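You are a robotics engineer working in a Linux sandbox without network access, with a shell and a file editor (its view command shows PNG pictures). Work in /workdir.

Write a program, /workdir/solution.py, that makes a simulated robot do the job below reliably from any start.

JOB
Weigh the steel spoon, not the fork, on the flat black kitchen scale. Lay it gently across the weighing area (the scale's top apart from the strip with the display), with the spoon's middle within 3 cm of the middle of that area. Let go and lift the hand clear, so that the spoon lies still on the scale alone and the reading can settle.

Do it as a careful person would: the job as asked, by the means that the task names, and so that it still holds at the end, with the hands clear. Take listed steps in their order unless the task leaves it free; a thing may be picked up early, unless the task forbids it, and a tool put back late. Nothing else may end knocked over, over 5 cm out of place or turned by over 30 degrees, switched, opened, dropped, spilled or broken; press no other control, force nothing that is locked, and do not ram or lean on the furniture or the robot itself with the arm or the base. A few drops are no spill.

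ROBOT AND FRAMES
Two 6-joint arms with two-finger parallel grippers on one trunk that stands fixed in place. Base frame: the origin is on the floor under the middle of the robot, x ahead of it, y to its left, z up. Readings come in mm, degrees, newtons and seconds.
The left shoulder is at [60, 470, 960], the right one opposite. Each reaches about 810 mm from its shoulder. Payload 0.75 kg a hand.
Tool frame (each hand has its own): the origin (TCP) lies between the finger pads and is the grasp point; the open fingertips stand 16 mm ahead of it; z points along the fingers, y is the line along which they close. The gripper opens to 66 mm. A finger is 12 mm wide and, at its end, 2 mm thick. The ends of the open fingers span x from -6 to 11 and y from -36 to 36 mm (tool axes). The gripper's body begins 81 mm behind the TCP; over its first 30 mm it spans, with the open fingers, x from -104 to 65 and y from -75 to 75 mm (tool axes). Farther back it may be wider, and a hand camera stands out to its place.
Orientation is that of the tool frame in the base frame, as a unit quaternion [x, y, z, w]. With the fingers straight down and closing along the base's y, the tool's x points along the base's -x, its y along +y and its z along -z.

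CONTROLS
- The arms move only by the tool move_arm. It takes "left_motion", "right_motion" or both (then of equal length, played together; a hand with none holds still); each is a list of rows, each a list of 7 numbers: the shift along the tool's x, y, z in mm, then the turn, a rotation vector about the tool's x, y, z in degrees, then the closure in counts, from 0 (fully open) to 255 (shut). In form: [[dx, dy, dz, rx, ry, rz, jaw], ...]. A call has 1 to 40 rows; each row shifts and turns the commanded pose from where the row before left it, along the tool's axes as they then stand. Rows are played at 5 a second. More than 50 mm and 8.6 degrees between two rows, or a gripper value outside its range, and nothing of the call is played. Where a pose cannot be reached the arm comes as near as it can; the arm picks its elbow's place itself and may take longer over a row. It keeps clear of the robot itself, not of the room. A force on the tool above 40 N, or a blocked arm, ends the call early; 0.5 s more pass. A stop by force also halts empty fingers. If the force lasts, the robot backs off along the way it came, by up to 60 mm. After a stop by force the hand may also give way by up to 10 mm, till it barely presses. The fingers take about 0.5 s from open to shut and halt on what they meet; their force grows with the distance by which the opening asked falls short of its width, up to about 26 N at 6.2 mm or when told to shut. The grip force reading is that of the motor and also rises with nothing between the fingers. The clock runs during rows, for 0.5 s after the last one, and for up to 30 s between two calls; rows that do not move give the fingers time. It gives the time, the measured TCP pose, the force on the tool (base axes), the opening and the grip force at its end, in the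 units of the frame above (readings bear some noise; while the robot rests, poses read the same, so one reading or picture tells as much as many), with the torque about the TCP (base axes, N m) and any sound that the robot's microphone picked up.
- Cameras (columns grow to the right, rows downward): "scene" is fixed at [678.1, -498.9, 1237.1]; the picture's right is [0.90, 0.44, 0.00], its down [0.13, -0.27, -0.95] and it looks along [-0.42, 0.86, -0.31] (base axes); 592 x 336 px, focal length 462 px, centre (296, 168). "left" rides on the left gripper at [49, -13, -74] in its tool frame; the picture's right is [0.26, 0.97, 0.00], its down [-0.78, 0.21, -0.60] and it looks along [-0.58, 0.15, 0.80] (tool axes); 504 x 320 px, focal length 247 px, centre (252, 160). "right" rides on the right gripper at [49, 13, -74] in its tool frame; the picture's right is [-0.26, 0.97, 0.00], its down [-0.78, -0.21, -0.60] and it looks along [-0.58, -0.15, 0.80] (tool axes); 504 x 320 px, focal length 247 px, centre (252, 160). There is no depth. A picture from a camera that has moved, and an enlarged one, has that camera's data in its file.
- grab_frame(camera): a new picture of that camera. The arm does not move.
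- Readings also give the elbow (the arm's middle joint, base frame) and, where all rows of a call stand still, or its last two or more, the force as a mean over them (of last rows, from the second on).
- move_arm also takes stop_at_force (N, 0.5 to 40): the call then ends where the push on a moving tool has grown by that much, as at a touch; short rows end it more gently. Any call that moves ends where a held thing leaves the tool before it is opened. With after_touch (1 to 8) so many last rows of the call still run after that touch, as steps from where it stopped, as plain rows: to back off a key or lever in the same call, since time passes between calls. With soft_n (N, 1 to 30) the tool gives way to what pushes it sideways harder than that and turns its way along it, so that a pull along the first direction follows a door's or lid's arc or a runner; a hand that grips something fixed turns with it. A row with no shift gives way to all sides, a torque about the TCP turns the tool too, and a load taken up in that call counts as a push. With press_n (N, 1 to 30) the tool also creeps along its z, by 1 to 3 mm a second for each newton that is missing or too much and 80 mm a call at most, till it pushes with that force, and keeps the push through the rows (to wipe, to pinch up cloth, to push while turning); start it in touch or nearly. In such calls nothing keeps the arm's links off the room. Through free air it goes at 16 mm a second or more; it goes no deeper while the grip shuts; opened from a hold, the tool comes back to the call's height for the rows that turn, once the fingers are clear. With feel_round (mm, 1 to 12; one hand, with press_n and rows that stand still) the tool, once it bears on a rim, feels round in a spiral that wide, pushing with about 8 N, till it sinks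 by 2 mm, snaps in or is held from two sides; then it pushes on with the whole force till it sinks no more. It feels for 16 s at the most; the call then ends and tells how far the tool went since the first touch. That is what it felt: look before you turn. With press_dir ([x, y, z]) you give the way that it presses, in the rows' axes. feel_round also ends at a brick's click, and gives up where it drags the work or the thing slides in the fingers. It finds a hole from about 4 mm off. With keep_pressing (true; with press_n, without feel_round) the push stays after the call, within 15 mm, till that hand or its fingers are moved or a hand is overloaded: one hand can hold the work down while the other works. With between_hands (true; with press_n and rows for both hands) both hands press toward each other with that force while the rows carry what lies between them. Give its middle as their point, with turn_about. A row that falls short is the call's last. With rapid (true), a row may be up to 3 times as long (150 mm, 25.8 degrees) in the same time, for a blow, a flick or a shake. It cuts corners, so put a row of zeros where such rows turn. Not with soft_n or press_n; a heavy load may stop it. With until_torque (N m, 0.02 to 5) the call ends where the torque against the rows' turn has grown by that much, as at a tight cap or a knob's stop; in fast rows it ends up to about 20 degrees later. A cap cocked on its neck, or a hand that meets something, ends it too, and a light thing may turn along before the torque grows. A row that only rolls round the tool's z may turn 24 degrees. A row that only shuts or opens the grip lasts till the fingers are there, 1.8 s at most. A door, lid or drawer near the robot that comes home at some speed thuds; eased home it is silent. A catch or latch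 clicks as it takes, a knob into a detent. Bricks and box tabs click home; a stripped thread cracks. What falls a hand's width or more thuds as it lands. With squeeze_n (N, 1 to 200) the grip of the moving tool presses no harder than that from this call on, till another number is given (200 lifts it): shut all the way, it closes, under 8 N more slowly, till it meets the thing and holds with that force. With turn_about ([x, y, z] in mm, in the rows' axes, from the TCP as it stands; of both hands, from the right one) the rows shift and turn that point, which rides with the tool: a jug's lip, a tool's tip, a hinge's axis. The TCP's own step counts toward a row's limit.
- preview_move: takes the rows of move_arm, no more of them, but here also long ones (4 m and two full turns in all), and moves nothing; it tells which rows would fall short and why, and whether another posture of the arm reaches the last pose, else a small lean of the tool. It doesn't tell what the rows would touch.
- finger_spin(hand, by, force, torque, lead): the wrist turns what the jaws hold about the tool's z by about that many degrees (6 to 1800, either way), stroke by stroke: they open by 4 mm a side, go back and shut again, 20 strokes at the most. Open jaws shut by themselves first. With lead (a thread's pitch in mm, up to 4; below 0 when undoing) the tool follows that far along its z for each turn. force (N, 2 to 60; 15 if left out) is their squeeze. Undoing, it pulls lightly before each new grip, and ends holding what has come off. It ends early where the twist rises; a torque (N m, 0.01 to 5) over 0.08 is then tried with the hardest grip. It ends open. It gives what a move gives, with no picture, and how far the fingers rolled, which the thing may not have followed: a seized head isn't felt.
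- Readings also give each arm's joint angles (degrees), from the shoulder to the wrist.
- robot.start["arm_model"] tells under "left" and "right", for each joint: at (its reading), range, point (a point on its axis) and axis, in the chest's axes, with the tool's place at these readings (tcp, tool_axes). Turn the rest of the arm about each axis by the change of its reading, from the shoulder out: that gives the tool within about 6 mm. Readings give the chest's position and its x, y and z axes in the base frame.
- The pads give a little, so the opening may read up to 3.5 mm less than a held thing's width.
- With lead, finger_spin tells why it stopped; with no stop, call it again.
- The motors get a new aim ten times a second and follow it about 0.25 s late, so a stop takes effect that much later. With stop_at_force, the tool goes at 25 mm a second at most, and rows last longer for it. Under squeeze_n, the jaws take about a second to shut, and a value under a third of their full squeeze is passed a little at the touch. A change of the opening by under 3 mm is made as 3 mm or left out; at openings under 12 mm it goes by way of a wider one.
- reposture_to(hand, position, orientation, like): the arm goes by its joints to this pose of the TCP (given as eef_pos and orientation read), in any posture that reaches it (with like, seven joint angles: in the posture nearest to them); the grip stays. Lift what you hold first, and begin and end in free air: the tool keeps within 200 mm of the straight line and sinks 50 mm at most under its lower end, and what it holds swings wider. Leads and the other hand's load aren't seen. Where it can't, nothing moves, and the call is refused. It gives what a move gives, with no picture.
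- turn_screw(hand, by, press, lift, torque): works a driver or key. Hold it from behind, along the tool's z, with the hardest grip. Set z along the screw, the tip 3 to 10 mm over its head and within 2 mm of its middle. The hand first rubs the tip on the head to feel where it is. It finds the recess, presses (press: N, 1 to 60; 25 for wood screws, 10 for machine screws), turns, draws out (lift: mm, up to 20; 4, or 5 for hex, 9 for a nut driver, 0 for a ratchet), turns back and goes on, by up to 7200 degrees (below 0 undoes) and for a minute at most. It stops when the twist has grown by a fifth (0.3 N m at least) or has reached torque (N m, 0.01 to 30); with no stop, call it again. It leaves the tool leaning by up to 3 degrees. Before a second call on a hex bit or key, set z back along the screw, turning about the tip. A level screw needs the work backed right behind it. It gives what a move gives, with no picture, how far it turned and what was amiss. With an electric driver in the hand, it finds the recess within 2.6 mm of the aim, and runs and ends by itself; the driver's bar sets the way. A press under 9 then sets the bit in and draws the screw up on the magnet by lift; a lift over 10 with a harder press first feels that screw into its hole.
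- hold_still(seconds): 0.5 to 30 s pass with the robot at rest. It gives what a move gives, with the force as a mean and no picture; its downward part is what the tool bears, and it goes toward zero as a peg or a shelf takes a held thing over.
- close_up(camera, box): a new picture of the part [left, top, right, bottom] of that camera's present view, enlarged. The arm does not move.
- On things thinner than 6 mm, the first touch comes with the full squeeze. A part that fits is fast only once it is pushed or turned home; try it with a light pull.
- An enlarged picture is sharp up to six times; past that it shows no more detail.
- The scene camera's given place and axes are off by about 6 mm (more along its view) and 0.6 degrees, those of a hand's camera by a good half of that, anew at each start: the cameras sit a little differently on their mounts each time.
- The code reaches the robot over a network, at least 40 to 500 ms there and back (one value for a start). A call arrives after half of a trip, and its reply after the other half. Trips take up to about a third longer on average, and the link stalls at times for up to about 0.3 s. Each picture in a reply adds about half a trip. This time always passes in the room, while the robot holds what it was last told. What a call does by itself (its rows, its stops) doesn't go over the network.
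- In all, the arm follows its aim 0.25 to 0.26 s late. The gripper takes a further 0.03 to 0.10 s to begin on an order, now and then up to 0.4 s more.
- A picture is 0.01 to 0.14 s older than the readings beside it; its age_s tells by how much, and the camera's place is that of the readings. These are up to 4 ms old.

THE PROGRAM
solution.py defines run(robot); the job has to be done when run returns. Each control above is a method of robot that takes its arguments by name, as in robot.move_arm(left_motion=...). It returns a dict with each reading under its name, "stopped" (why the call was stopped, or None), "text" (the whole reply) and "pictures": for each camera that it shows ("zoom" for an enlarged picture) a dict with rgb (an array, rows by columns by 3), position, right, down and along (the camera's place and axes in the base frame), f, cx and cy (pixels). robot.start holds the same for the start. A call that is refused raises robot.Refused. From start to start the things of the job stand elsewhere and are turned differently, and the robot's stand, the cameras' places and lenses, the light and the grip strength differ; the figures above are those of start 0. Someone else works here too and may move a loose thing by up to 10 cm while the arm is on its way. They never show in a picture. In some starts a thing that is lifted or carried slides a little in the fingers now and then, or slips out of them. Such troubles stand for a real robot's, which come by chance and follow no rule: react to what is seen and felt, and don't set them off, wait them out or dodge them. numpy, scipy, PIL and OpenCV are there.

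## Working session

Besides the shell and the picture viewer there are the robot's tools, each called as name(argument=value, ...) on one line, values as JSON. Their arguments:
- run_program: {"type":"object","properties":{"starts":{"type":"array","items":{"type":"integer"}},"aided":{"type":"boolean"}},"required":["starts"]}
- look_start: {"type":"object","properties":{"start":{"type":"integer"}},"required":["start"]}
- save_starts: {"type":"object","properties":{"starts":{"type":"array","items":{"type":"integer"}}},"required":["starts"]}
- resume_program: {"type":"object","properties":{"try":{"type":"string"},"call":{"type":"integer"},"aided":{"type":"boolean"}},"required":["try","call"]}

Start 0 reads:
t: 0.0
left_eef_pos: [308.6, 282.9, 1149.0]
left_orientation: [0.0, 1.0, 0.003, -0.002]
left_ft_force: [-0.3, 0.1, 0.1]
left_wrist_torque: [0.0, -0.03, -0.02]
left_opening: 66.0
left_grip_force: 0.0
left_joint angles: [37.0, -6.6, 0.0, 80.4, 0.0, 106.7, 36.9]
left_elbow: [80.1, 455.0, 1264.9]
right_eef_pos: [286.1, -48.7, 1067.7]
right_orientation: [0.0, 1.0, -0.006, -0.004]
right_ft_force: [0.0, -0.9, -0.6]
right_wrist_torque: [-0.04, -0.04, -0.03]
right_opening: 66.0
right_grip_force: 0.0
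right_joint angles: [61.8, 26.7, 0.0, 50.5, 0.0, 103.6, 61.7]
right_elbow: [149.0, -304.2, 1201.0]
chest position: [0.0, -0.1, 960.0]
chest axes: [[1.0, 0.0, 0.0], [0.0, 1.0, 0.0], [0.0, 0.0, 1.0]]
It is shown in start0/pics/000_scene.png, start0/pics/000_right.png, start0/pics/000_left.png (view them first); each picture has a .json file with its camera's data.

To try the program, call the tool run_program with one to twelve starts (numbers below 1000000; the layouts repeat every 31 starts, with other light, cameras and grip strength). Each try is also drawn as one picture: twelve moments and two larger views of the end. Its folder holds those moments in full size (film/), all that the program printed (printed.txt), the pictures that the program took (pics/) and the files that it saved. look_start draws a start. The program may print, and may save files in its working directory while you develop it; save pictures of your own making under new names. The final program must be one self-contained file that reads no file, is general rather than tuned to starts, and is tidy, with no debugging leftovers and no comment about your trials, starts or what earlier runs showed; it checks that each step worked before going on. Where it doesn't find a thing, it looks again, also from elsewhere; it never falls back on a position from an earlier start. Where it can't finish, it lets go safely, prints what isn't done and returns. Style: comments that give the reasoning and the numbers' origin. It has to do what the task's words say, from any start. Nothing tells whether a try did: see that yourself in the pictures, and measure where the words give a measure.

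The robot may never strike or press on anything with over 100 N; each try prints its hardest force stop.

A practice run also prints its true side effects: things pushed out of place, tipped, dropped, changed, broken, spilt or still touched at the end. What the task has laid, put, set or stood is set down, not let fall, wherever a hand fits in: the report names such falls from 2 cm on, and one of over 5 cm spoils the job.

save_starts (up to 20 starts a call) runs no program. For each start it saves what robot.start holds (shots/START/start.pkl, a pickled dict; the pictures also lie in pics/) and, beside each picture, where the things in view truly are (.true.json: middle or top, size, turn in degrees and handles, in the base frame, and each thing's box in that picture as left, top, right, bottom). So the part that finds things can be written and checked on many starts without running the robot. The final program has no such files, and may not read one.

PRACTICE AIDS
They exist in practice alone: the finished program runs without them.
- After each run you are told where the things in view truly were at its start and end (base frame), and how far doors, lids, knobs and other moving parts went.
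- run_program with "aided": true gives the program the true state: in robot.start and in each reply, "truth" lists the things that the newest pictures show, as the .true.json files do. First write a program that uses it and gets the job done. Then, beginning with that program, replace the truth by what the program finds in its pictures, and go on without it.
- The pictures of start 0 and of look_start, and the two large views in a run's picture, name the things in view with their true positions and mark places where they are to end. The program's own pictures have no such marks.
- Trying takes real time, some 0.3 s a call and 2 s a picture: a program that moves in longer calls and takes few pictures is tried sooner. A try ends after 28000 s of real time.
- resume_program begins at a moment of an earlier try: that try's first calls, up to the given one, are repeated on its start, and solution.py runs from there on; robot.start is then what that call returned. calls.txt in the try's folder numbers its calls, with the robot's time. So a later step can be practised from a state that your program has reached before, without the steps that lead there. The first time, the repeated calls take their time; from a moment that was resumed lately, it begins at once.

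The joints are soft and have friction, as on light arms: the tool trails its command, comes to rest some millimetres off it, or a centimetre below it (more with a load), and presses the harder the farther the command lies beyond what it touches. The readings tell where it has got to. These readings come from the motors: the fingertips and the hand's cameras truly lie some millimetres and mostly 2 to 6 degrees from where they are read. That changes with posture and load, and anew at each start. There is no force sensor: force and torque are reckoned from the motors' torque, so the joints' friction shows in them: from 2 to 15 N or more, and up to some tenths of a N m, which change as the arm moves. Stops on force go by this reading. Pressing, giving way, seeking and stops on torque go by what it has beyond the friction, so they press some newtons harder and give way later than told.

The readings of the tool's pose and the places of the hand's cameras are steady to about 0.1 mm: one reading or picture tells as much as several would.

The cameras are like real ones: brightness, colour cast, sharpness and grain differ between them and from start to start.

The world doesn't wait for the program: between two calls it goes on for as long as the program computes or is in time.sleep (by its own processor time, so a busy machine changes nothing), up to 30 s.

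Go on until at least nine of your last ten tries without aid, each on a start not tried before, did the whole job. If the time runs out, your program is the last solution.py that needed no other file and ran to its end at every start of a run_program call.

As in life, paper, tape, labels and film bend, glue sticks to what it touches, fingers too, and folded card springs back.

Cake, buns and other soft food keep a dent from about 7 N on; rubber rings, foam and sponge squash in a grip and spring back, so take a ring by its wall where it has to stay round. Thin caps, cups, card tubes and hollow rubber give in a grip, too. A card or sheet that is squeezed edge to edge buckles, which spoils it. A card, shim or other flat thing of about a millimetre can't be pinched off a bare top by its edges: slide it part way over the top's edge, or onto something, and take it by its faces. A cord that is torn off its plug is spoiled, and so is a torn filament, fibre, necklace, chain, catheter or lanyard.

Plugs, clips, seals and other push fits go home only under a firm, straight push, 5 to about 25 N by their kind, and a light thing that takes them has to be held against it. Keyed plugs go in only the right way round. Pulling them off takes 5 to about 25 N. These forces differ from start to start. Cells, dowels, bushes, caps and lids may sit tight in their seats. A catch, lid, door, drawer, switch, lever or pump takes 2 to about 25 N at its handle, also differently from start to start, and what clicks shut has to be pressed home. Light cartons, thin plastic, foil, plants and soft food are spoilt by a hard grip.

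```bash
cd /workdir; ls -laR . | head -50; cat start0/pics/*.json; nproc; free -g; python3 -c "import cv2, scipy, numpy; print(cv2.__version__, scipy.__version__, numpy.__version__)"; pip list 2>/dev/null
```

```text
.:
total 16
drwxr-xr-x  4 agent agent 4096 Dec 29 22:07 .
drwxr-xr-x 22 root  root  4096 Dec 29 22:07 ..
drwxr-xr-x  2 agent agent 4096 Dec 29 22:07 pics
drwxr-xr-x  3 agent agent 4096 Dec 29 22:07 start0

./pics:
total 8
drwxr-xr-x 2 agent agent 4096 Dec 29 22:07 .
drwxr-xr-x 4 agent agent 4096 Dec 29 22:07 ..

./start0:
total 12
drwxr-xr-x 3 agent agent 4096 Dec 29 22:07 .
drwxr-xr-x 4 agent agent 4096 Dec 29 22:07 ..
drwxr-xr-x 2 agent agent 4096 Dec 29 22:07 pics

./start0/pics:
total 760
drwxr-xr-x 2 agent agent   4096 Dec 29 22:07 .
drwxr-xr-x 3 agent agent   4096 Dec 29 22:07 ..
-rw-r--r-- 1 agent agent    195 Jan  1  1970 000_left.json
-rw-r--r-- 1 agent agent 259814 Jan  1  1970 000_left.png
-rw-r--r-- 1 agent agent    195 Jan  1  1970 000_right.json
-rw-r--r-- 1 agent agent 209282 Jan  1  1970 000_right.png
-rw-r--r-- 1 agent agent    194 Jan  1  1970 000_scene.json
-rw-r--r-- 1 agent agent 281942 Jan  1  1970 000_scene.png
{"position": [259.6, 269.3, 1223.0], "right": [-0.2547, 0.967, 0.0057], "down": [0.7791, 0.2018, 0.5936], "along": [0.5728, 0.1556, -0.8047], "f": 246.6, "cx": 252.0, "cy": 160.0, "age_s": 0.042}{"position": [239.1, -35.2, 1141.9], "right": [0.258, 0.9661, -0.014], "down": [0.7795, -0.1996, 0.5937], "along": [0.5707, -0.164, -0.8046], "f": 246.6, "cx": 252.0, "cy": 160.0, "age_s": 0.034}{"position": [678.1, -498.9, 1237.1], "right": [0.899, 0.4379, 0.0], "down": [0.1336, -0.2742, -0.9523], "along": [-0.417, 0.8562, -0.3051], "f": 461.6, "cx": 296.0, "cy": 168.0, "age_s": 0.103}2
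               total        used        free      shared  buff/cache   available
Mem:               3           0           3           0           0           3
Swap:              0           0           0
4.12.0 1.16.1 2.3.5
```

View /workdir/start0/pics/000_scene.png

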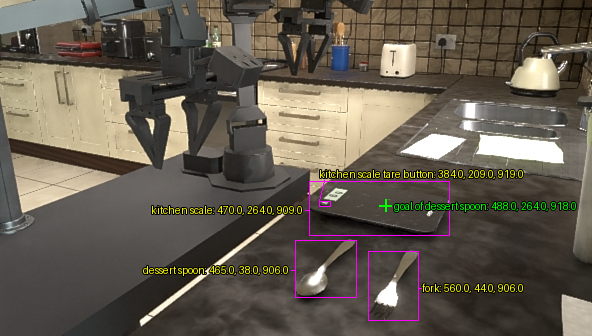

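View /workdir/start0/pics/000_right.png

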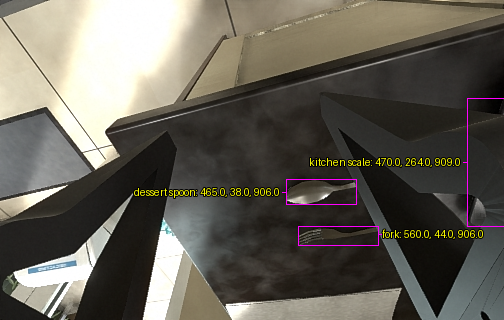

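View /workdir/start0/pics/000_left.png

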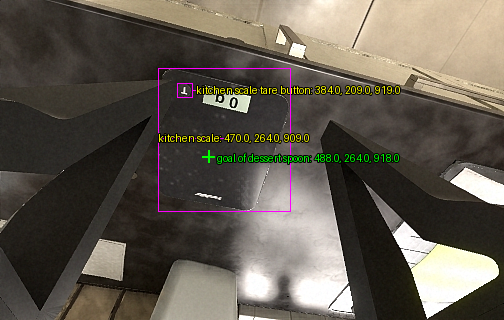

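save_starts(starts=[0,1,2,3,4,5,6,7,8,9,10,11,12,13,14,15,16,17,18,19])

```text
shots/0: start.pkl, pics/000_scene.true.json, pics/000_right.true.json, pics/000_left.true.json
shots/1: start.pkl, pics/000_scene.true.json, pics/000_right.true.json, pics/000_left.true.json
shots/2: start.pkl, pics/000_scene.true.json, pics/000_right.true.json, pics/000_left.true.json
shots/3: start.pkl, pics/000_scene.true.json, pics/000_right.true.json, pics/000_left.true.json
shots/4: start.pkl, pics/000_scene.true.json, pics/000_right.true.json, pics/000_left.true.json
shots/5: start.pkl, pics/000_scene.true.json, pics/000_right.true.json, pics/000_left.true.json
shots/6: start.pkl, pics/000_scene.true.json, pics/000_right.true.json, pics/000_left.true.json
shots/7: start.pkl, pics/000_scene.true.json, pics/000_right.true.json, pics/000_left.true.json
shots/8: start.pkl, pics/000_scene.true.json, pics/000_right.true.json, pics/000_left.true.json
shots/9: start.pkl, pics/000_scene.true.json, pics/000_right.true.json, pics/000_left.true.json
shots/10: start.pkl, pics/000_scene.true.json, pics/000_right.true.json, pics/000_left.true.json
shots/11: start.pkl, pics/000_scene.true.json, pics/000_right.true.json, pics/000_left.true.json
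shots/12: start.pkl, pics/000_scene.true.json, pics/000_right.true.json, pics/000_left.true.json
shots/13: start.pkl, pics/000_scene.true.json, pics/000_right.true.json, pics/000_left.true.json
shots/14: start.pkl, pics/000_scene.true.json, pics/000_right.true.json, pics/000_left.true.json
shots/15: start.pkl, pics/000_scene.true.json, pics/000_right.true.json, pics/000_left.true.json
shots/16: start.pkl, pics/000_scene.true.json, pics/000_right.true.json, pics/000_left.true.json
shots/17: start.pkl, pics/000_scene.true.json, pics/000_right.true.json, pics/000_left.true.json
shots/18: start.pkl, pics/000_scene.true.json, pics/000_right.true.json, pics/000_left.true.json
shots/19: start.pkl, pics/000_scene.true.json, pics/000_right.true.json, pics/000_left.true.json
```

```bash
cd /workdir; ls -R shots/0; for c in scene right left; do cat shots/0/pics/000_$c.true.json; echo; done; python3 -c "
import pickle
d=pickle.load(open('shots/0/start.pkl','rb'))
for k,v in d.items():
    if k=='pictures':
        for c,p in v.items(): print(c,{a:(b if a!='rgb' else b.shape) for a,b in p.items()})
    else: print(k,':',v)
"
```

```text
shots/0:
pics
start.pkl

shots/0/pics:
000_left.json
000_left.png
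000_left.true.json
000_right.json
000_right.png
000_right.true.json
000_scene.json
000_scene.png
000_scene.true.json
{"time_s": 0.0, "things": [{"name": "dessert spoon", "centre": [465.0, 38.0, 906.0], "size": [184.0, 39.0, 12.0], "yaw": -90.0, "tilt": 0, "foot_top_z": [900.0, 912.0], "box": [295, 240, 356, 297]}, {"name": "kitchen scale pan", "top": [488.0, 264.0, 918.0], "size": [146.0, 140.0], "yaw": -90.0}, {"name": "kitchen scale tare button", "centre": [384.0, 209.0, 919.0], "handles": [[384.0, 209.0, 921.0]], "moves": "slides", "axis": [0.0, 0.0, -1.0], "now": -0.0, "shut_open": [0.0, 2.0], "box": [319, 201, 330, 206]}, {"name": "kitchen scale", "centre": [470.0, 264.0, 909.0], "size": [170.0, 220.0, 18.0], "yaw": -90.0, "tilt": 0, "foot_top_z": [900.0, 918.0], "box": [309, 181, 449, 235]}, {"name": "fork", "centre": [560.0, 44.0, 906.0], "size": [189.0, 25.0, 12.0], "yaw": -90.0, "tilt": 0, "foot_top_z": [900.0, 912.0], "box": [368, 251, 418, 320]}]}
{"time_s": 0.0, "things": [{"name": "dessert spoon", "centre": [465.0, 38.0, 906.0], "size": [184.0, 39.0, 12.0], "yaw": -90.0, "tilt": 0, "foot_top_z": [900.0, 912.0], "box": [286, 179, 356, 204]}, {"name": "kitchen scale pan", "top": [488.0, 264.0, 918.0], "size": [146.0, 140.0], "yaw": -90.0}, {"name": "kitchen scale tare button", "centre": [384.0, 209.0, 919.0], "handles": [[384.0, 209.0, 921.0]], "moves": "slides", "axis": [0.0, 0.0, -1.0], "now": -0.0, "shut_open": [0.0, 2.0]}, {"name": "kitchen scale", "centre": [470.0, 264.0, 909.0], "size": [170.0, 220.0, 18.0], "yaw": -90.0, "tilt": 0, "foot_top_z": [900.0, 918.0], "box": [467, 98, 504, 226]}, {"name": "fork", "centre": [560.0, 44.0, 906.0], "size": [189.0, 25.0, 12.0], "yaw": -90.0, "tilt": 0, "foot_top_z": [900.0, 912.0], "box": [298, 226, 378, 245]}]}
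{"time_s": 0.0, "things": [{"name": "dessert spoon", "centre": [465.0, 38.0, 906.0], "size": [184.0, 39.0, 12.0], "yaw": -90.0, "tilt": 0, "foot_top_z": [900.0, 912.0]}, {"name": "kitchen scale pan", "top": [488.0, 264.0, 918.0], "size": [146.0, 140.0], "yaw": -90.0}, {"name": "kitchen scale tare button", "centre": [384.0, 209.0, 919.0], "handles": [[384.0, 209.0, 921.0]], "moves": "slides", "axis": [0.0, 0.0, -1.0], "now": -0.0, "shut_open": [0.0, 2.0], "box": [177, 83, 192, 97]}, {"name": "kitchen scale", "centre": [470.0, 264.0, 909.0], "size": [170.0, 220.0, 18.0], "yaw": -90.0, "tilt": 0, "foot_top_z": [900.0, 918.0], "box": [158, 68, 290, 211]}, {"name": "fork", "centre": [560.0, 44.0, 906.0], "size": [189.0, 25.0, 12.0], "yaw": -90.0, "tilt": 0, "foot_top_z": [900.0, 912.0]}]}
stopped : None
text : t: 0.0
left_eef_pos: [308.6, 282.9, 1149.0]
left_orientation: [0.0, 1.0, 0.003, -0.002]
left_ft_force: [-0.3, 0.1, 0.1]
left_wrist_torque: [0.0, -0.03, -0.02]
left_opening: 66.0
left_grip_force: 0.0
left_joint angles: [37.0, -6.6, 0.0, 80.4, 0.0, 106.7, 36.9]
left_elbow: [80.1, 455.0, 1264.9]
right_eef_pos: [286.1, -48.7, 1067.7]
right_orientation: [0.0, 1.0, -0.006, -0.004]
right_ft_force: [0.0, -0.9, -0.6]
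right_wrist_torque: [-0.04, -0.04, -0.03]
right_opening: 66.0
right_grip_force: 0.0
right_joint angles: [61.8, 26.7, 0.0, 50.5, 0.0, 103.6, 61.7]
right_elbow: [149.0, -304.2, 1201.0]
chest position: [0.0, -0.1, 960.0]
chest axes: [[1.0, 0.0, 0.0], [0.0, 1.0, 0.0], [0.0, 0.0, 1.0]]
t : 0.0
left_eef_pos : [308.6, 282.9, 1149.0]
left_orientation : [0.0, 1.0, 0.003, -0.002]
left_ft_force : [-0.3, 0.1, 0.1]
left_wrist_torque : [0.0, -0.03, -0.02]
left_opening : 66.0
left_grip_force : 0.0
left_joint angles : [37.0, -6.6, 0.0, 80.4, 0.0, 106.7, 36.9]
left_elbow : [80.1, 455.0, 1264.9]
right_eef_pos : [286.1, -48.7, 1067.7]
right_orientation : [0.0, 1.0, -0.006, -0.004]
right_ft_force : [0.0, -0.9, -0.6]
right_wrist_torque : [-0.04, -0.04, -0.03]
right_opening : 66.0
right_grip_force : 0.0
right_joint angles : [61.8, 26.7, 0.0, 50.5, 0.0, 103.6, 61.7]
right_elbow : [149.0, -304.2, 1201.0]
chest position : [0.0, -0.1, 960.0]
chest axes : [[1.0, 0.0, 0.0], [0.0, 1.0, 0.0], [0.0, 0.0, 1.0]]
scene {'position': array([ 678.1, -498.9, 1237.1]), 'right': array([0.899 , 0.4379, 0.    ]), 'down': array([ 0.1336, -0.2742, -0.9523]), 'along': array([-0.417 ,  0.8562, -0.3051]), 'f': 461.6, 'cx': 296.0, 'cy': 168.0, 'age_s': 0.103, 'rgb': (336, 592, 3)}
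right {'position': array([ 239.1,  -35.2, 1141.9]), 'right': array([ 0.258 ,  0.9661, -0.014 ]), 'down': array([ 0.7795, -0.1996,  0.5937]), 'along': array([ 0.5707, -0.164 , -0.8046]), 'f': 246.6, 'cx': 252.0, 'cy': 160.0, 'age_s': 0.034, 'rgb': (320, 504, 3)}
left {'position': array([ 259.6,  269.3, 1223. ]), 'right': array([-0.2547,  0.967 ,  0.0057]), 'down': array([0.7791, 0.2018, 0.5936]), 'along': array([ 0.5728,  0.1556, -0.8047]), 'f': 246.6, 'cx': 252.0, 'cy': 160.0, 'age_s': 0.042, 'rgb': (320, 504, 3)}
arm_model : {'left': {'at': [36.96, -6.64, 0.0, 80.39, -0.02, 106.66, 36.95], 'range': [[-175.0, 175.0], [-104.0, 70.0], [0.0, 0.0], [2.0, 178.0], [-175.0, 175.0], [-105.0, 126.0], [-175.0, 175.0]], 'point': [[60.0, 470.0, -48.0], [60.0, 470.0, 0.0], [60.0, 470.0, 0.0], [79.5, 455.3, 304.9], [233.0, 339.8, 360.8], [309.7, 282.1, 388.8], [309.1, 282.6, 284.1]], 'axis': [[0.0, 0.0, -1.0], [0.6013, 0.799, 0.0], [0.0, 0.0, 0.0], [0.6013, 0.799, 0.0], [-0.7671, 0.5773, -0.2798], [0.6012, 0.7991, 0.0003], [0.0056, -0.0047, 1.0]], 'slides': [False, False, False, False, False, False, False], 'tcp': [308.6, 283.0, 189.1], 'tool_axes': [[-1.0, -0.0007, 0.0048], [-0.0006, 1.0, 0.0047], [-0.0048, 0.0047, -1.0]]}, 'right': {'at': [61.77, 26.74, 0.0, 50.54, 0.03, 103.56, 61.73], 'range': [[-175.0, 175.0], [-104.0, 70.0], [0.0, 0.0], [2.0, 178.0], [-175.0, 175.0], [-105.0, 126.0], [-175.0, 175.0]], 'point': [[60.0, -470.0, -48.1], [60.0, -470.0, 0.0], [60.0, -470.0, 0.0], [149.0, -304.2, 241.1], [241.3, -132.3, 285.2], [287.4, -46.4, 307.2], [286.6, -47.7, 202.5]], 'axis': [[0.0, 0.0, 1.0], [-0.8811, 0.473, 0.0], [0.0, 0.0, 0.0], [-0.8811, 0.473, 0.0], [0.4614, 0.8594, 0.2203], [-0.8811, 0.4729, 0.0006], [-0.0074, -0.0125, -0.9999]], 'slides': [False, False, False, False, False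, False, False], 'tcp': [286.0, -48.9, 107.5], 'tool_axes': [[-1.0, 0.0, 0.0066], [0.0, 0.9999, -0.0125], [-0.0066, -0.0125, -0.9999]]}}
```

save_starts(starts=[20,21,22,23,24,25,26,27,28,29,30,31,32,33,34,35,36,37,38,39])

```text
shots/20: start.pkl, pics/000_scene.true.json, pics/000_right.true.json, pics/000_left.true.json
shots/21: start.pkl, pics/000_scene.true.json, pics/000_right.true.json, pics/000_left.true.json
shots/22: start.pkl, pics/000_scene.true.json, pics/000_right.true.json, pics/000_left.true.json
shots/23: start.pkl, pics/000_scene.true.json, pics/000_right.true.json, pics/000_left.true.json
shots/24: start.pkl, pics/000_scene.true.json, pics/000_right.true.json, pics/000_left.true.json
shots/25: start.pkl, pics/000_scene.true.json, pics/000_right.true.json, pics/000_left.true.json
shots/26: start.pkl, pics/000_scene.true.json, pics/000_right.true.json, pics/000_left.true.json
shots/27: start.pkl, pics/000_scene.true.json, pics/000_right.true.json, pics/000_left.true.json
shots/28: start.pkl, pics/000_scene.true.json, pics/000_right.true.json, pics/000_left.true.json
shots/29: start.pkl, pics/000_scene.true.json, pics/000_right.true.json, pics/000_left.true.json
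shots/30: start.pkl, pics/000_scene.true.json, pics/000_right.true.json, pics/000_left.true.json
shots/31: start.pkl, pics/000_scene.true.json, pics/000_right.true.json, pics/000_left.true.json
shots/32: start.pkl, pics/000_scene.true.json, pics/000_right.true.json, pics/000_left.true.json
shots/33: start.pkl, pics/000_scene.true.json, pics/000_right.true.json, pics/000_left.true.json
shots/34: start.pkl, pics/000_scene.true.json, pics/000_right.true.json, pics/000_left.true.json
shots/35: start.pkl, pics/000_scene.true.json, pics/000_right.true.json, pics/000_left.true.json
shots/36: start.pkl, pics/000_scene.true.json, pics/000_right.true.json, pics/000_left.true.json
shots/37: start.pkl, pics/000_scene.true.json, pics/000_right.true.json, pics/000_left.true.json
shots/38: start.pkl, pics/000_scene.true.json, pics/000_right.true.json, pics/000_left.true.json
shots/39: start.pkl, pics/000_scene.true.json, pics/000_right.true.json, pics/000_left.true.json
```

```bash
cd /workdir; mkdir -p dev; cat > dev/tab.py <<'E'
import pickle, json, numpy as np
for s in range(40):
    d=pickle.load(open(f'shots/{s}/start.pkl','rb'))
    th={}
    for c in ['scene','left','right']:
        for t in json.load(open(f'shots/{s}/pics/000_{c}.true.json'))['things']:
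            th.setdefault(t['name'],t)
    o=f"{s:2d} "
    for n,t in th.items():
        if 'button' in n: continue
        o+=f"{n[-9:]}:{[int(x) for x in t.get('centre',t.get('top'))]} {[int(x) for x in t['size']]} {t['yaw']:.0f} | "
    print(o)
    print('     L',d['left_eef_pos'],'R',d['right_eef_pos'],'chest',d['chest position'],'cam',d['pictures']['scene']['position'],d['pictures']['scene']['along'],d['pictures']['scene']['f'],d['pictures']['left']['f'],d['pictures']['right']['f'])
E
python3 dev/tab.py
python3 -c "
from PIL import Image
for k in range(3):
    W=Image.new('RGB',(592*3,336*4))
    for i in range(12):
        W.paste(Image.open(f'shots/{k*12+i}/pics/000_scene.png'),((i%3)*592,(i//3)*336))
    W.save(f'dev/scene{k}.png')
"
```

```text
 0 ert spoon:[465, 38, 906] [184, 39, 12] -90 | scale pan:[488, 264, 918] [146, 140] -90 | hen scale:[470, 264, 909] [170, 220, 18] -90 | fork:[560, 44, 906] [189, 25, 12] -90 | 
     L [308.6, 282.9, 1149.0] R [286.1, -48.7, 1067.7] chest [0.0, -0.1, 960.0] cam [ 678.1 -498.9 1237.1] [-0.417   0.8562 -0.3051] 461.6 246.6 246.6
 1 ert spoon:[428, -44, 906] [184, 39, 12] -90 | scale pan:[488, 171, 918] [146, 140] -90 | hen scale:[470, 171, 909] [170, 220, 18] -90 | fork:[560, -49, 906] [189, 25, 12] -90 | 
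     L [305.9, 179.3, 1098.3] R [352.8, -686.6, 1056.5] chest [0.0, -0.0, 960.0] cam [-360.1  334.7 1232.3] [ 0.8317 -0.5096 -0.2204] 461.6 246.6 246.6
 2 ert spoon:[432, -40, 906] [184, 39, 12] -90 | scale pan:[538, 160, 918] [146, 140] -90 | hen scale:[520, 160, 909] [170, 220, 18] -90 | fork:[610, -60, 906] [189, 25, 12] -90 | 
     L [309.3, 173.5, 1069.5] R [272.0, -101.6, 1068.5] chest [-0.1, -0.2, 960.2] cam [ 889.1  522.7 1283.6] [-0.6793 -0.6412 -0.357 ] 461.6 246.6 246.6
 3 ert spoon:[389, 3, 906] [184, 39, 12] -90 | scale pan:[488, 289, 918] [146, 140] -90 | hen scale:[470, 289, 909] [170, 220, 18] -90 | fork:[560, 69, 906] [189, 25, 12] -90 | 
     L [377.2, 311.2, 1070.3] R [290.2, -4.2, 1066.3] chest [0.1, 0.0, 960.0] cam [ 330.3 -920.6 1431.8] [-0.0115  0.9328 -0.3603] 461.6 246.6 246.6
 4 ert spoon:[383, -2, 906] [184, 39, 12] -90 | scale pan:[533, 230, 918] [146, 140] -90 | hen scale:[515, 230, 909] [170, 220, 18] -90 | fork:[605, 10, 906] [189, 25, 12] -90 | 
     L [358.0, 276.4, 1070.0] R [288.5, -32.2, 1067.3] chest [-0.1, -0.0, 960.0] cam [ 674.2 -578.6 1191.1] [-0.4446  0.8692 -0.2162] 461.6 246.6 246.6
 5 ert spoon:[422, -16, 906] [184, 39, 12] -90 | scale pan:[448, 230, 918] [146, 140] -90 | hen scale:[430, 230, 909] [170, 220, 18] -90 | fork:[520, 10, 906] [189, 25, 12] -90 | 
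     L [306.1, 178.3, 1091.2] R [285.8, -53.4, 1068.5] chest [-0.0, 0.0, 960.1] cam [ 744.4  669.  1250.5] [-0.5442 -0.7791 -0.3112] 461.6 246.6 246.6
 6 ert spoon:[349, 29, 906] [184, 39, 12] -90 | scale pan:[488, 340, 918] [146, 140] -90 | hen scale:[470, 340, 909] [170, 220, 18] -90 | fork:[560, 120, 906] [189, 25, 12] -90 | 
     L [308.3, 283.3, 1153.5] R [288.6, -26.4, 1068.1] chest [0.1, 0.0, 959.8] cam [ 823.7 -436.9 1257. ] [-0.6568  0.6963 -0.2894] 461.6 246.6 246.6
 7 ert spoon:[412, -97, 906] [184, 39, 12] -90 | scale pan:[488, 167, 918] [146, 140] -90 | hen scale:[470, 167, 909] [170, 220, 18] -90 | fork:[560, -53, 906] [189, 25, 12] -90 | 
     L [270.5, 105.4, 1068.8] R [279.4, -79.3, 1068.2] chest [0.1, 0.0, 960.3] cam [ 682.1 -600.3 1206.9] [-0.4828  0.8342 -0.2665] 461.6 246.6 246.6
 8 ert spoon:[502, 66, 906] [184, 39, 12] -90 | scale pan:[488, 341, 918] [146, 140] -90 | hen scale:[470, 341, 909] [170, 220, 18] -90 | fork:[560, 121, 906] [189, 25, 12] -90 | 
     L [354.3, 282.9, 1104.2] R [398.3, -605.4, 1055.8] chest [0.2, -0.0, 960.0] cam [ 925.  -891.8 1269.9] [-0.6196  0.7575 -0.2054] 461.6 246.6 246.6Traceback (most recent call last):
  File "/workdir/dev/tab.py", line 11, in <module>
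    o+=f"{n[-9:]}:{[int(x) for x in t.get('centre',t.get('top'))]} {[int(x) for x in t['size']]} {t['yaw']:.0f} | "
                                                                                     ~^^^^^^^^
KeyError: 'size'
```

View /workdir/dev/scene0.png

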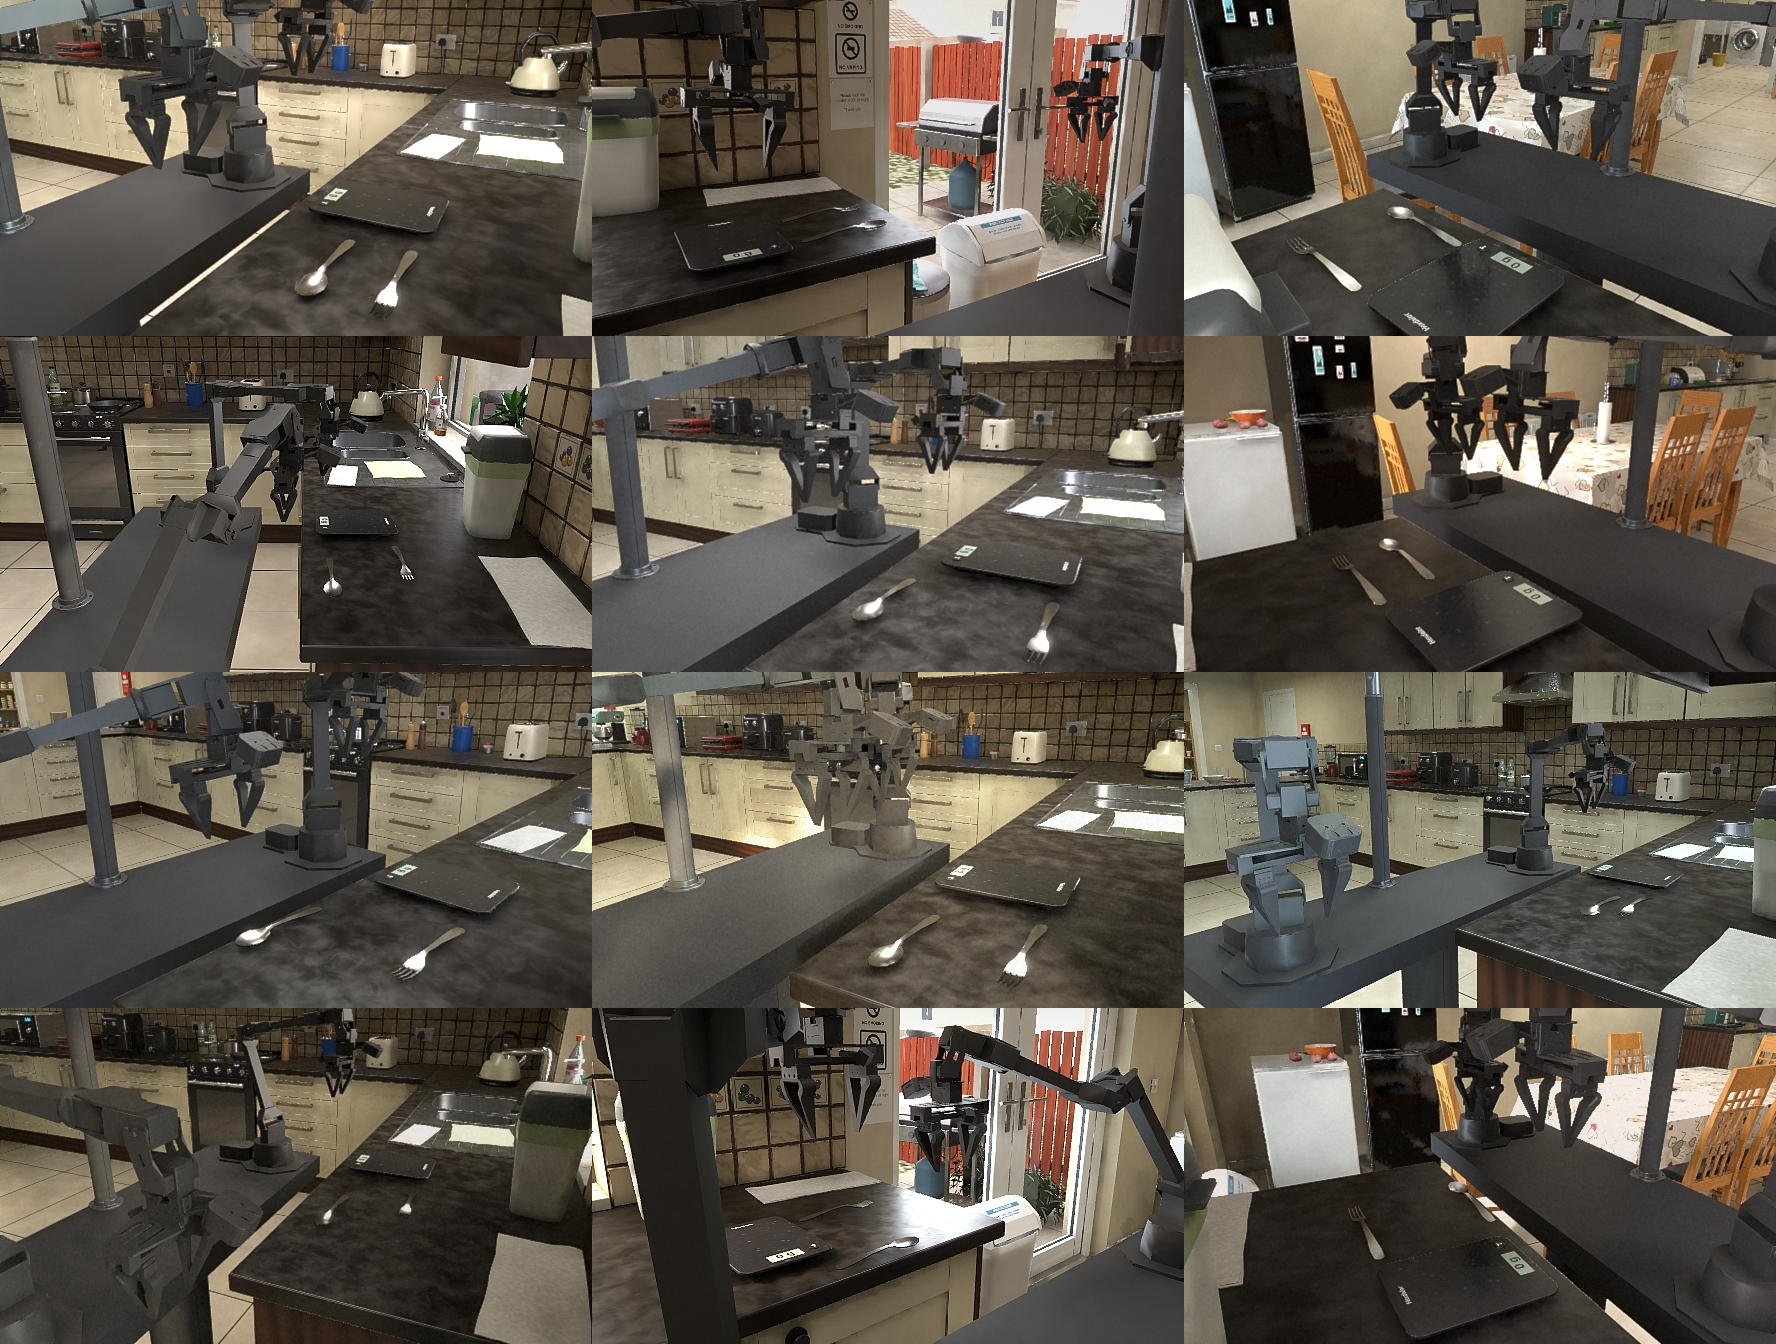

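```bash
cd /workdir; cat > dev/tab.py <<'E'
import pickle, json, numpy as np
names=set()
for s in range(40):
    d=pickle.load(open(f'shots/{s}/start.pkl','rb'))
    th={}
    for c in ['scene','left','right']:
        for t in json.load(open(f'shots/{s}/pics/000_{c}.true.json'))['things']:
            th.setdefault(t['name'],t)
    o=f"{s:2d} "
    for n,t in th.items():
        names.add(n)
        if 'button' in n or 'pan' in n: continue
        o+=f"{n[-5:]}:{[int(x) for x in t.get('centre',t.get('top'))]} {t.get('yaw',0):.0f} | "
    print(o,'L',np.round(d['left_eef_pos']).astype(int),'R',np.round(d['right_eef_pos']).astype(int))
print(names)
E
python3 dev/tab.py
python3 -c "
from PIL import Image
for k in range(2):
    W=Image.new('RGB',(504*4,320*4))
    for i in range(8):
        for j,c in enumerate(['left','right']):
            W.paste(Image.open(f'shots/{k*8+i}/pics/000_{c}.png'),((i%2)*1008+j*504,(i//2)*320))
    W.save(f'dev/hand{k}.png')
"
```

```text
 0 spoon:[465, 38, 906] -90 | scale:[470, 264, 909] -90 | fork:[560, 44, 906] -90 |  L [ 309  283 1149] R [ 286  -49 1068]
 1 spoon:[428, -44, 906] -90 | scale:[470, 171, 909] -90 | fork:[560, -49, 906] -90 |  L [ 306  179 1098] R [ 353 -687 1056]
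 2 spoon:[432, -40, 906] -90 | scale:[520, 160, 909] -90 | fork:[610, -60, 906] -90 |  L [ 309  174 1070] R [ 272 -102 1068]
 3 spoon:[389, 3, 906] -90 | scale:[470, 289, 909] -90 | fork:[560, 69, 906] -90 |  L [ 377  311 1070] R [ 290   -4 1066]
 4 spoon:[383, -2, 906] -90 | scale:[515, 230, 909] -90 | fork:[605, 10, 906] -90 |  L [ 358  276 1070] R [ 288  -32 1067]
 5 spoon:[422, -16, 906] -90 | scale:[430, 230, 909] -90 | fork:[520, 10, 906] -90 |  L [ 306  178 1091] R [ 286  -53 1068]
 6 spoon:[349, 29, 906] -90 | scale:[470, 340, 909] -90 | fork:[560, 120, 906] -90 |  L [ 308  283 1154] R [ 289  -26 1068]
 7 spoon:[412, -97, 906] -90 | scale:[470, 167, 909] -90 | fork:[560, -53, 906] -90 |  L [ 270  105 1069] R [ 279  -79 1068]
 8 spoon:[502, 66, 906] -90 | scale:[470, 341, 909] -90 | fork:[560, 121, 906] -90 |  L [ 354  283 1104] R [ 398 -605 1056]
 9 spoon:[410, 76, 906] -90 | scale:[470, 403, 909] -90 | fork:[560, 183, 906] -90 | cloth:[471, 765, 906] 0 |  L [ 302  411 1107] R [ 396 -470 1037]
10 spoon:[356, 81, 906] -90 | scale:[509, 230, 909] -90 | fork:[599, 10, 906] -90 |  L [ 273  226 1157] R [ 289  -21 1068]
11 spoon:[342, 62, 906] -90 | scale:[470, 312, 909] -90 | fork:[560, 92, 906] -90 |  L [ 357  339 1132] R [ 289  -27 1067]
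12 spoon:[421, 24, 906] -90 | scale:[556, 330, 909] -90 | fork:[646, 110, 906] -90 |  L [ 345  290 1070] R [ 289  -20 1068]
13 spoon:[382, -26, 906] -90 | scale:[470, 174, 909] -90 | fork:[560, -46, 906] -90 |  L [ 317  159 1070] R [ 278  -84 1068]
14 spoon:[372, 111, 906] -90 | scale:[535, 280, 909] -90 | fork:[625, 60, 906] -90 |  L [ 316  369 1112] R [ 290  -15 1067]
15 spoon:[401, 75, 906] -90 | scale:[520, 338, 909] -90 | fork:[610, 118, 906] -90 |  L [ 359  336 1096] R [ 396 -471 1036]
16 spoon:[465, 22, 906] -90 | scale:[554, 280, 909] -90 |  L [ 277  222 1157] R [ 382 -641 1074]
17 spoon:[471, 46, 906] -90 | scale:[470, 389, 909] -90 | fork:[560, 169, 906] -90 |  L [ 383  382 1120] R [ 396 -470 1037]
18 spoon:[349, -52, 906] -90 | scale:[416, 230, 909] -90 | fork:[506, 10, 906] -90 |  L [ 287  208 1150] R [ 285  -55 1068]
19 spoon:[453, -7, 906] -90 | scale:[470, 282, 909] -90 | fork:[560, 62, 906] -90 |  L [ 284  214 1121] R [ 288  -34 1067]
20 spoon:[373, -67, 906] -90 | scale:[470, 175, 909] -90 | fork:[560, -45, 906] -90 |  L [ 266  114 1097] R [ 280  -74 1068]
21 spoon:[450, -110, 906] -90 | scale:[520, 98, 909] -90 | fork:[610, -122, 906] -90 |  L [ 270  108 1114] R [ 270 -104 1070]
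22 spoon:[351, -113, 906] -90 | scale:[470, 98, 909] -90 | fork:[560, -122, 906] -90 |  L [ 275   94 1068] R [ 314 -165 1119]
23 spoon:[566, -81, 906] -90 | scale:[520, 149, 909] -90 | fork:[610, -71, 906] -90 |  L [ 317  159 1069] R [ 336 -707 1056]
24 spoon:[402, 5, 906] -90 | scale:[417, 230, 909] -90 | fork:[507, 10, 906] -90 |  L [ 333  253 1071] R [ 289  -23 1068]
25 spoon:[384, -23, 906] -90 | scale:[470, 171, 909] -90 | fork:[560, -49, 906] -90 |  L [ 317  158 1069] R [ 277  -85 1069]
26 spoon:[383, 1, 906] -90 | fork:[523, 60, 906] -90 | scale:[433, 280, 909] -90 |  L [ 273  227 1168] R [ 290   -5 1067]
27 spoon:[474, 28, 906] -90 | scale:[470, 344, 909] -90 | fork:[560, 124, 906] -90 |  L [ 328  318 1105] R [ 288  -38 1068]
28 spoon:[422, -34, 906] -90 | scale:[520, 275, 909] -90 | fork:[610, 55, 906] -90 |  L [ 321  270 1119] R [ 280  -78 1068]
29 spoon:[448, -108, 906] -90 | scale:[436, 230, 909] -90 | fork:[526, 10, 906] -90 |  L [ 310  172 1115] R [ 281  -69 1068]
30 spoon:[438, -58, 906] -90 | scale:[520, 189, 909] -90 | fork:[610, -31, 906] -90 |  L [ 306  178 1070] R [ 270 -106 1069]
31 spoon:[465, 38, 906] -90 | scale:[470, 264, 909] -90 | fork:[560, 44, 906] -90 |  L [ 305  287 1165] R [ 290   -8 1067]
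32 spoon:[428, -44, 906] -90 | scale:[470, 171, 909] -90 | fork:[560, -49, 906] -90 |  L [ 300  188 1131] R [ 284  -58 1068]
33 spoon:[432, -40, 906] -90 | scale:[520, 160, 909] -90 | fork:[610, -60, 906] -90 |  L [ 314  165 1070] R [ 273  -99 1069]
34 spoon:[389, 3, 906] -90 | scale:[470, 289, 909] -90 | fork:[560, 69, 906] -90 |  L [ 331  256 1070] R [ 287  -42 1068]
35 spoon:[383, -2, 906] -90 | scale:[515, 230, 909] -90 | fork:[605, 10, 906] -90 |  L [ 305  181 1070] R [ 282  -69 1094]
36 spoon:[422, -16, 906] -90 | scale:[430, 230, 909] -90 | fork:[520, 10, 906] -90 |  L [ 351  227 1070] R [ 288  -32 1068]
37 spoon:[349, 29, 906] -90 | scale:[470, 340, 909] -90 | fork:[560, 120, 906] -90 |  L [ 311  281 1130] R [ 396 -471 1037]
38 spoon:[412, -97, 906] -90 | scale:[470, 167, 909] -90 | fork:[560, -53, 906] -90 |  L [ 308  177 1126] R [ 275  -92 1093]
39 spoon:[502, 66, 906] -90 | scale:[470, 341, 909] -90 | fork:[560, 121, 906] -90 |  L [ 290  303 1184] R [ 396 -471 1036]
{'kitchen scale pan', 'kitchen scale tare button', 'dessert spoon', 'fork', 'kitchen scale', 'cleaning cloth'}
```

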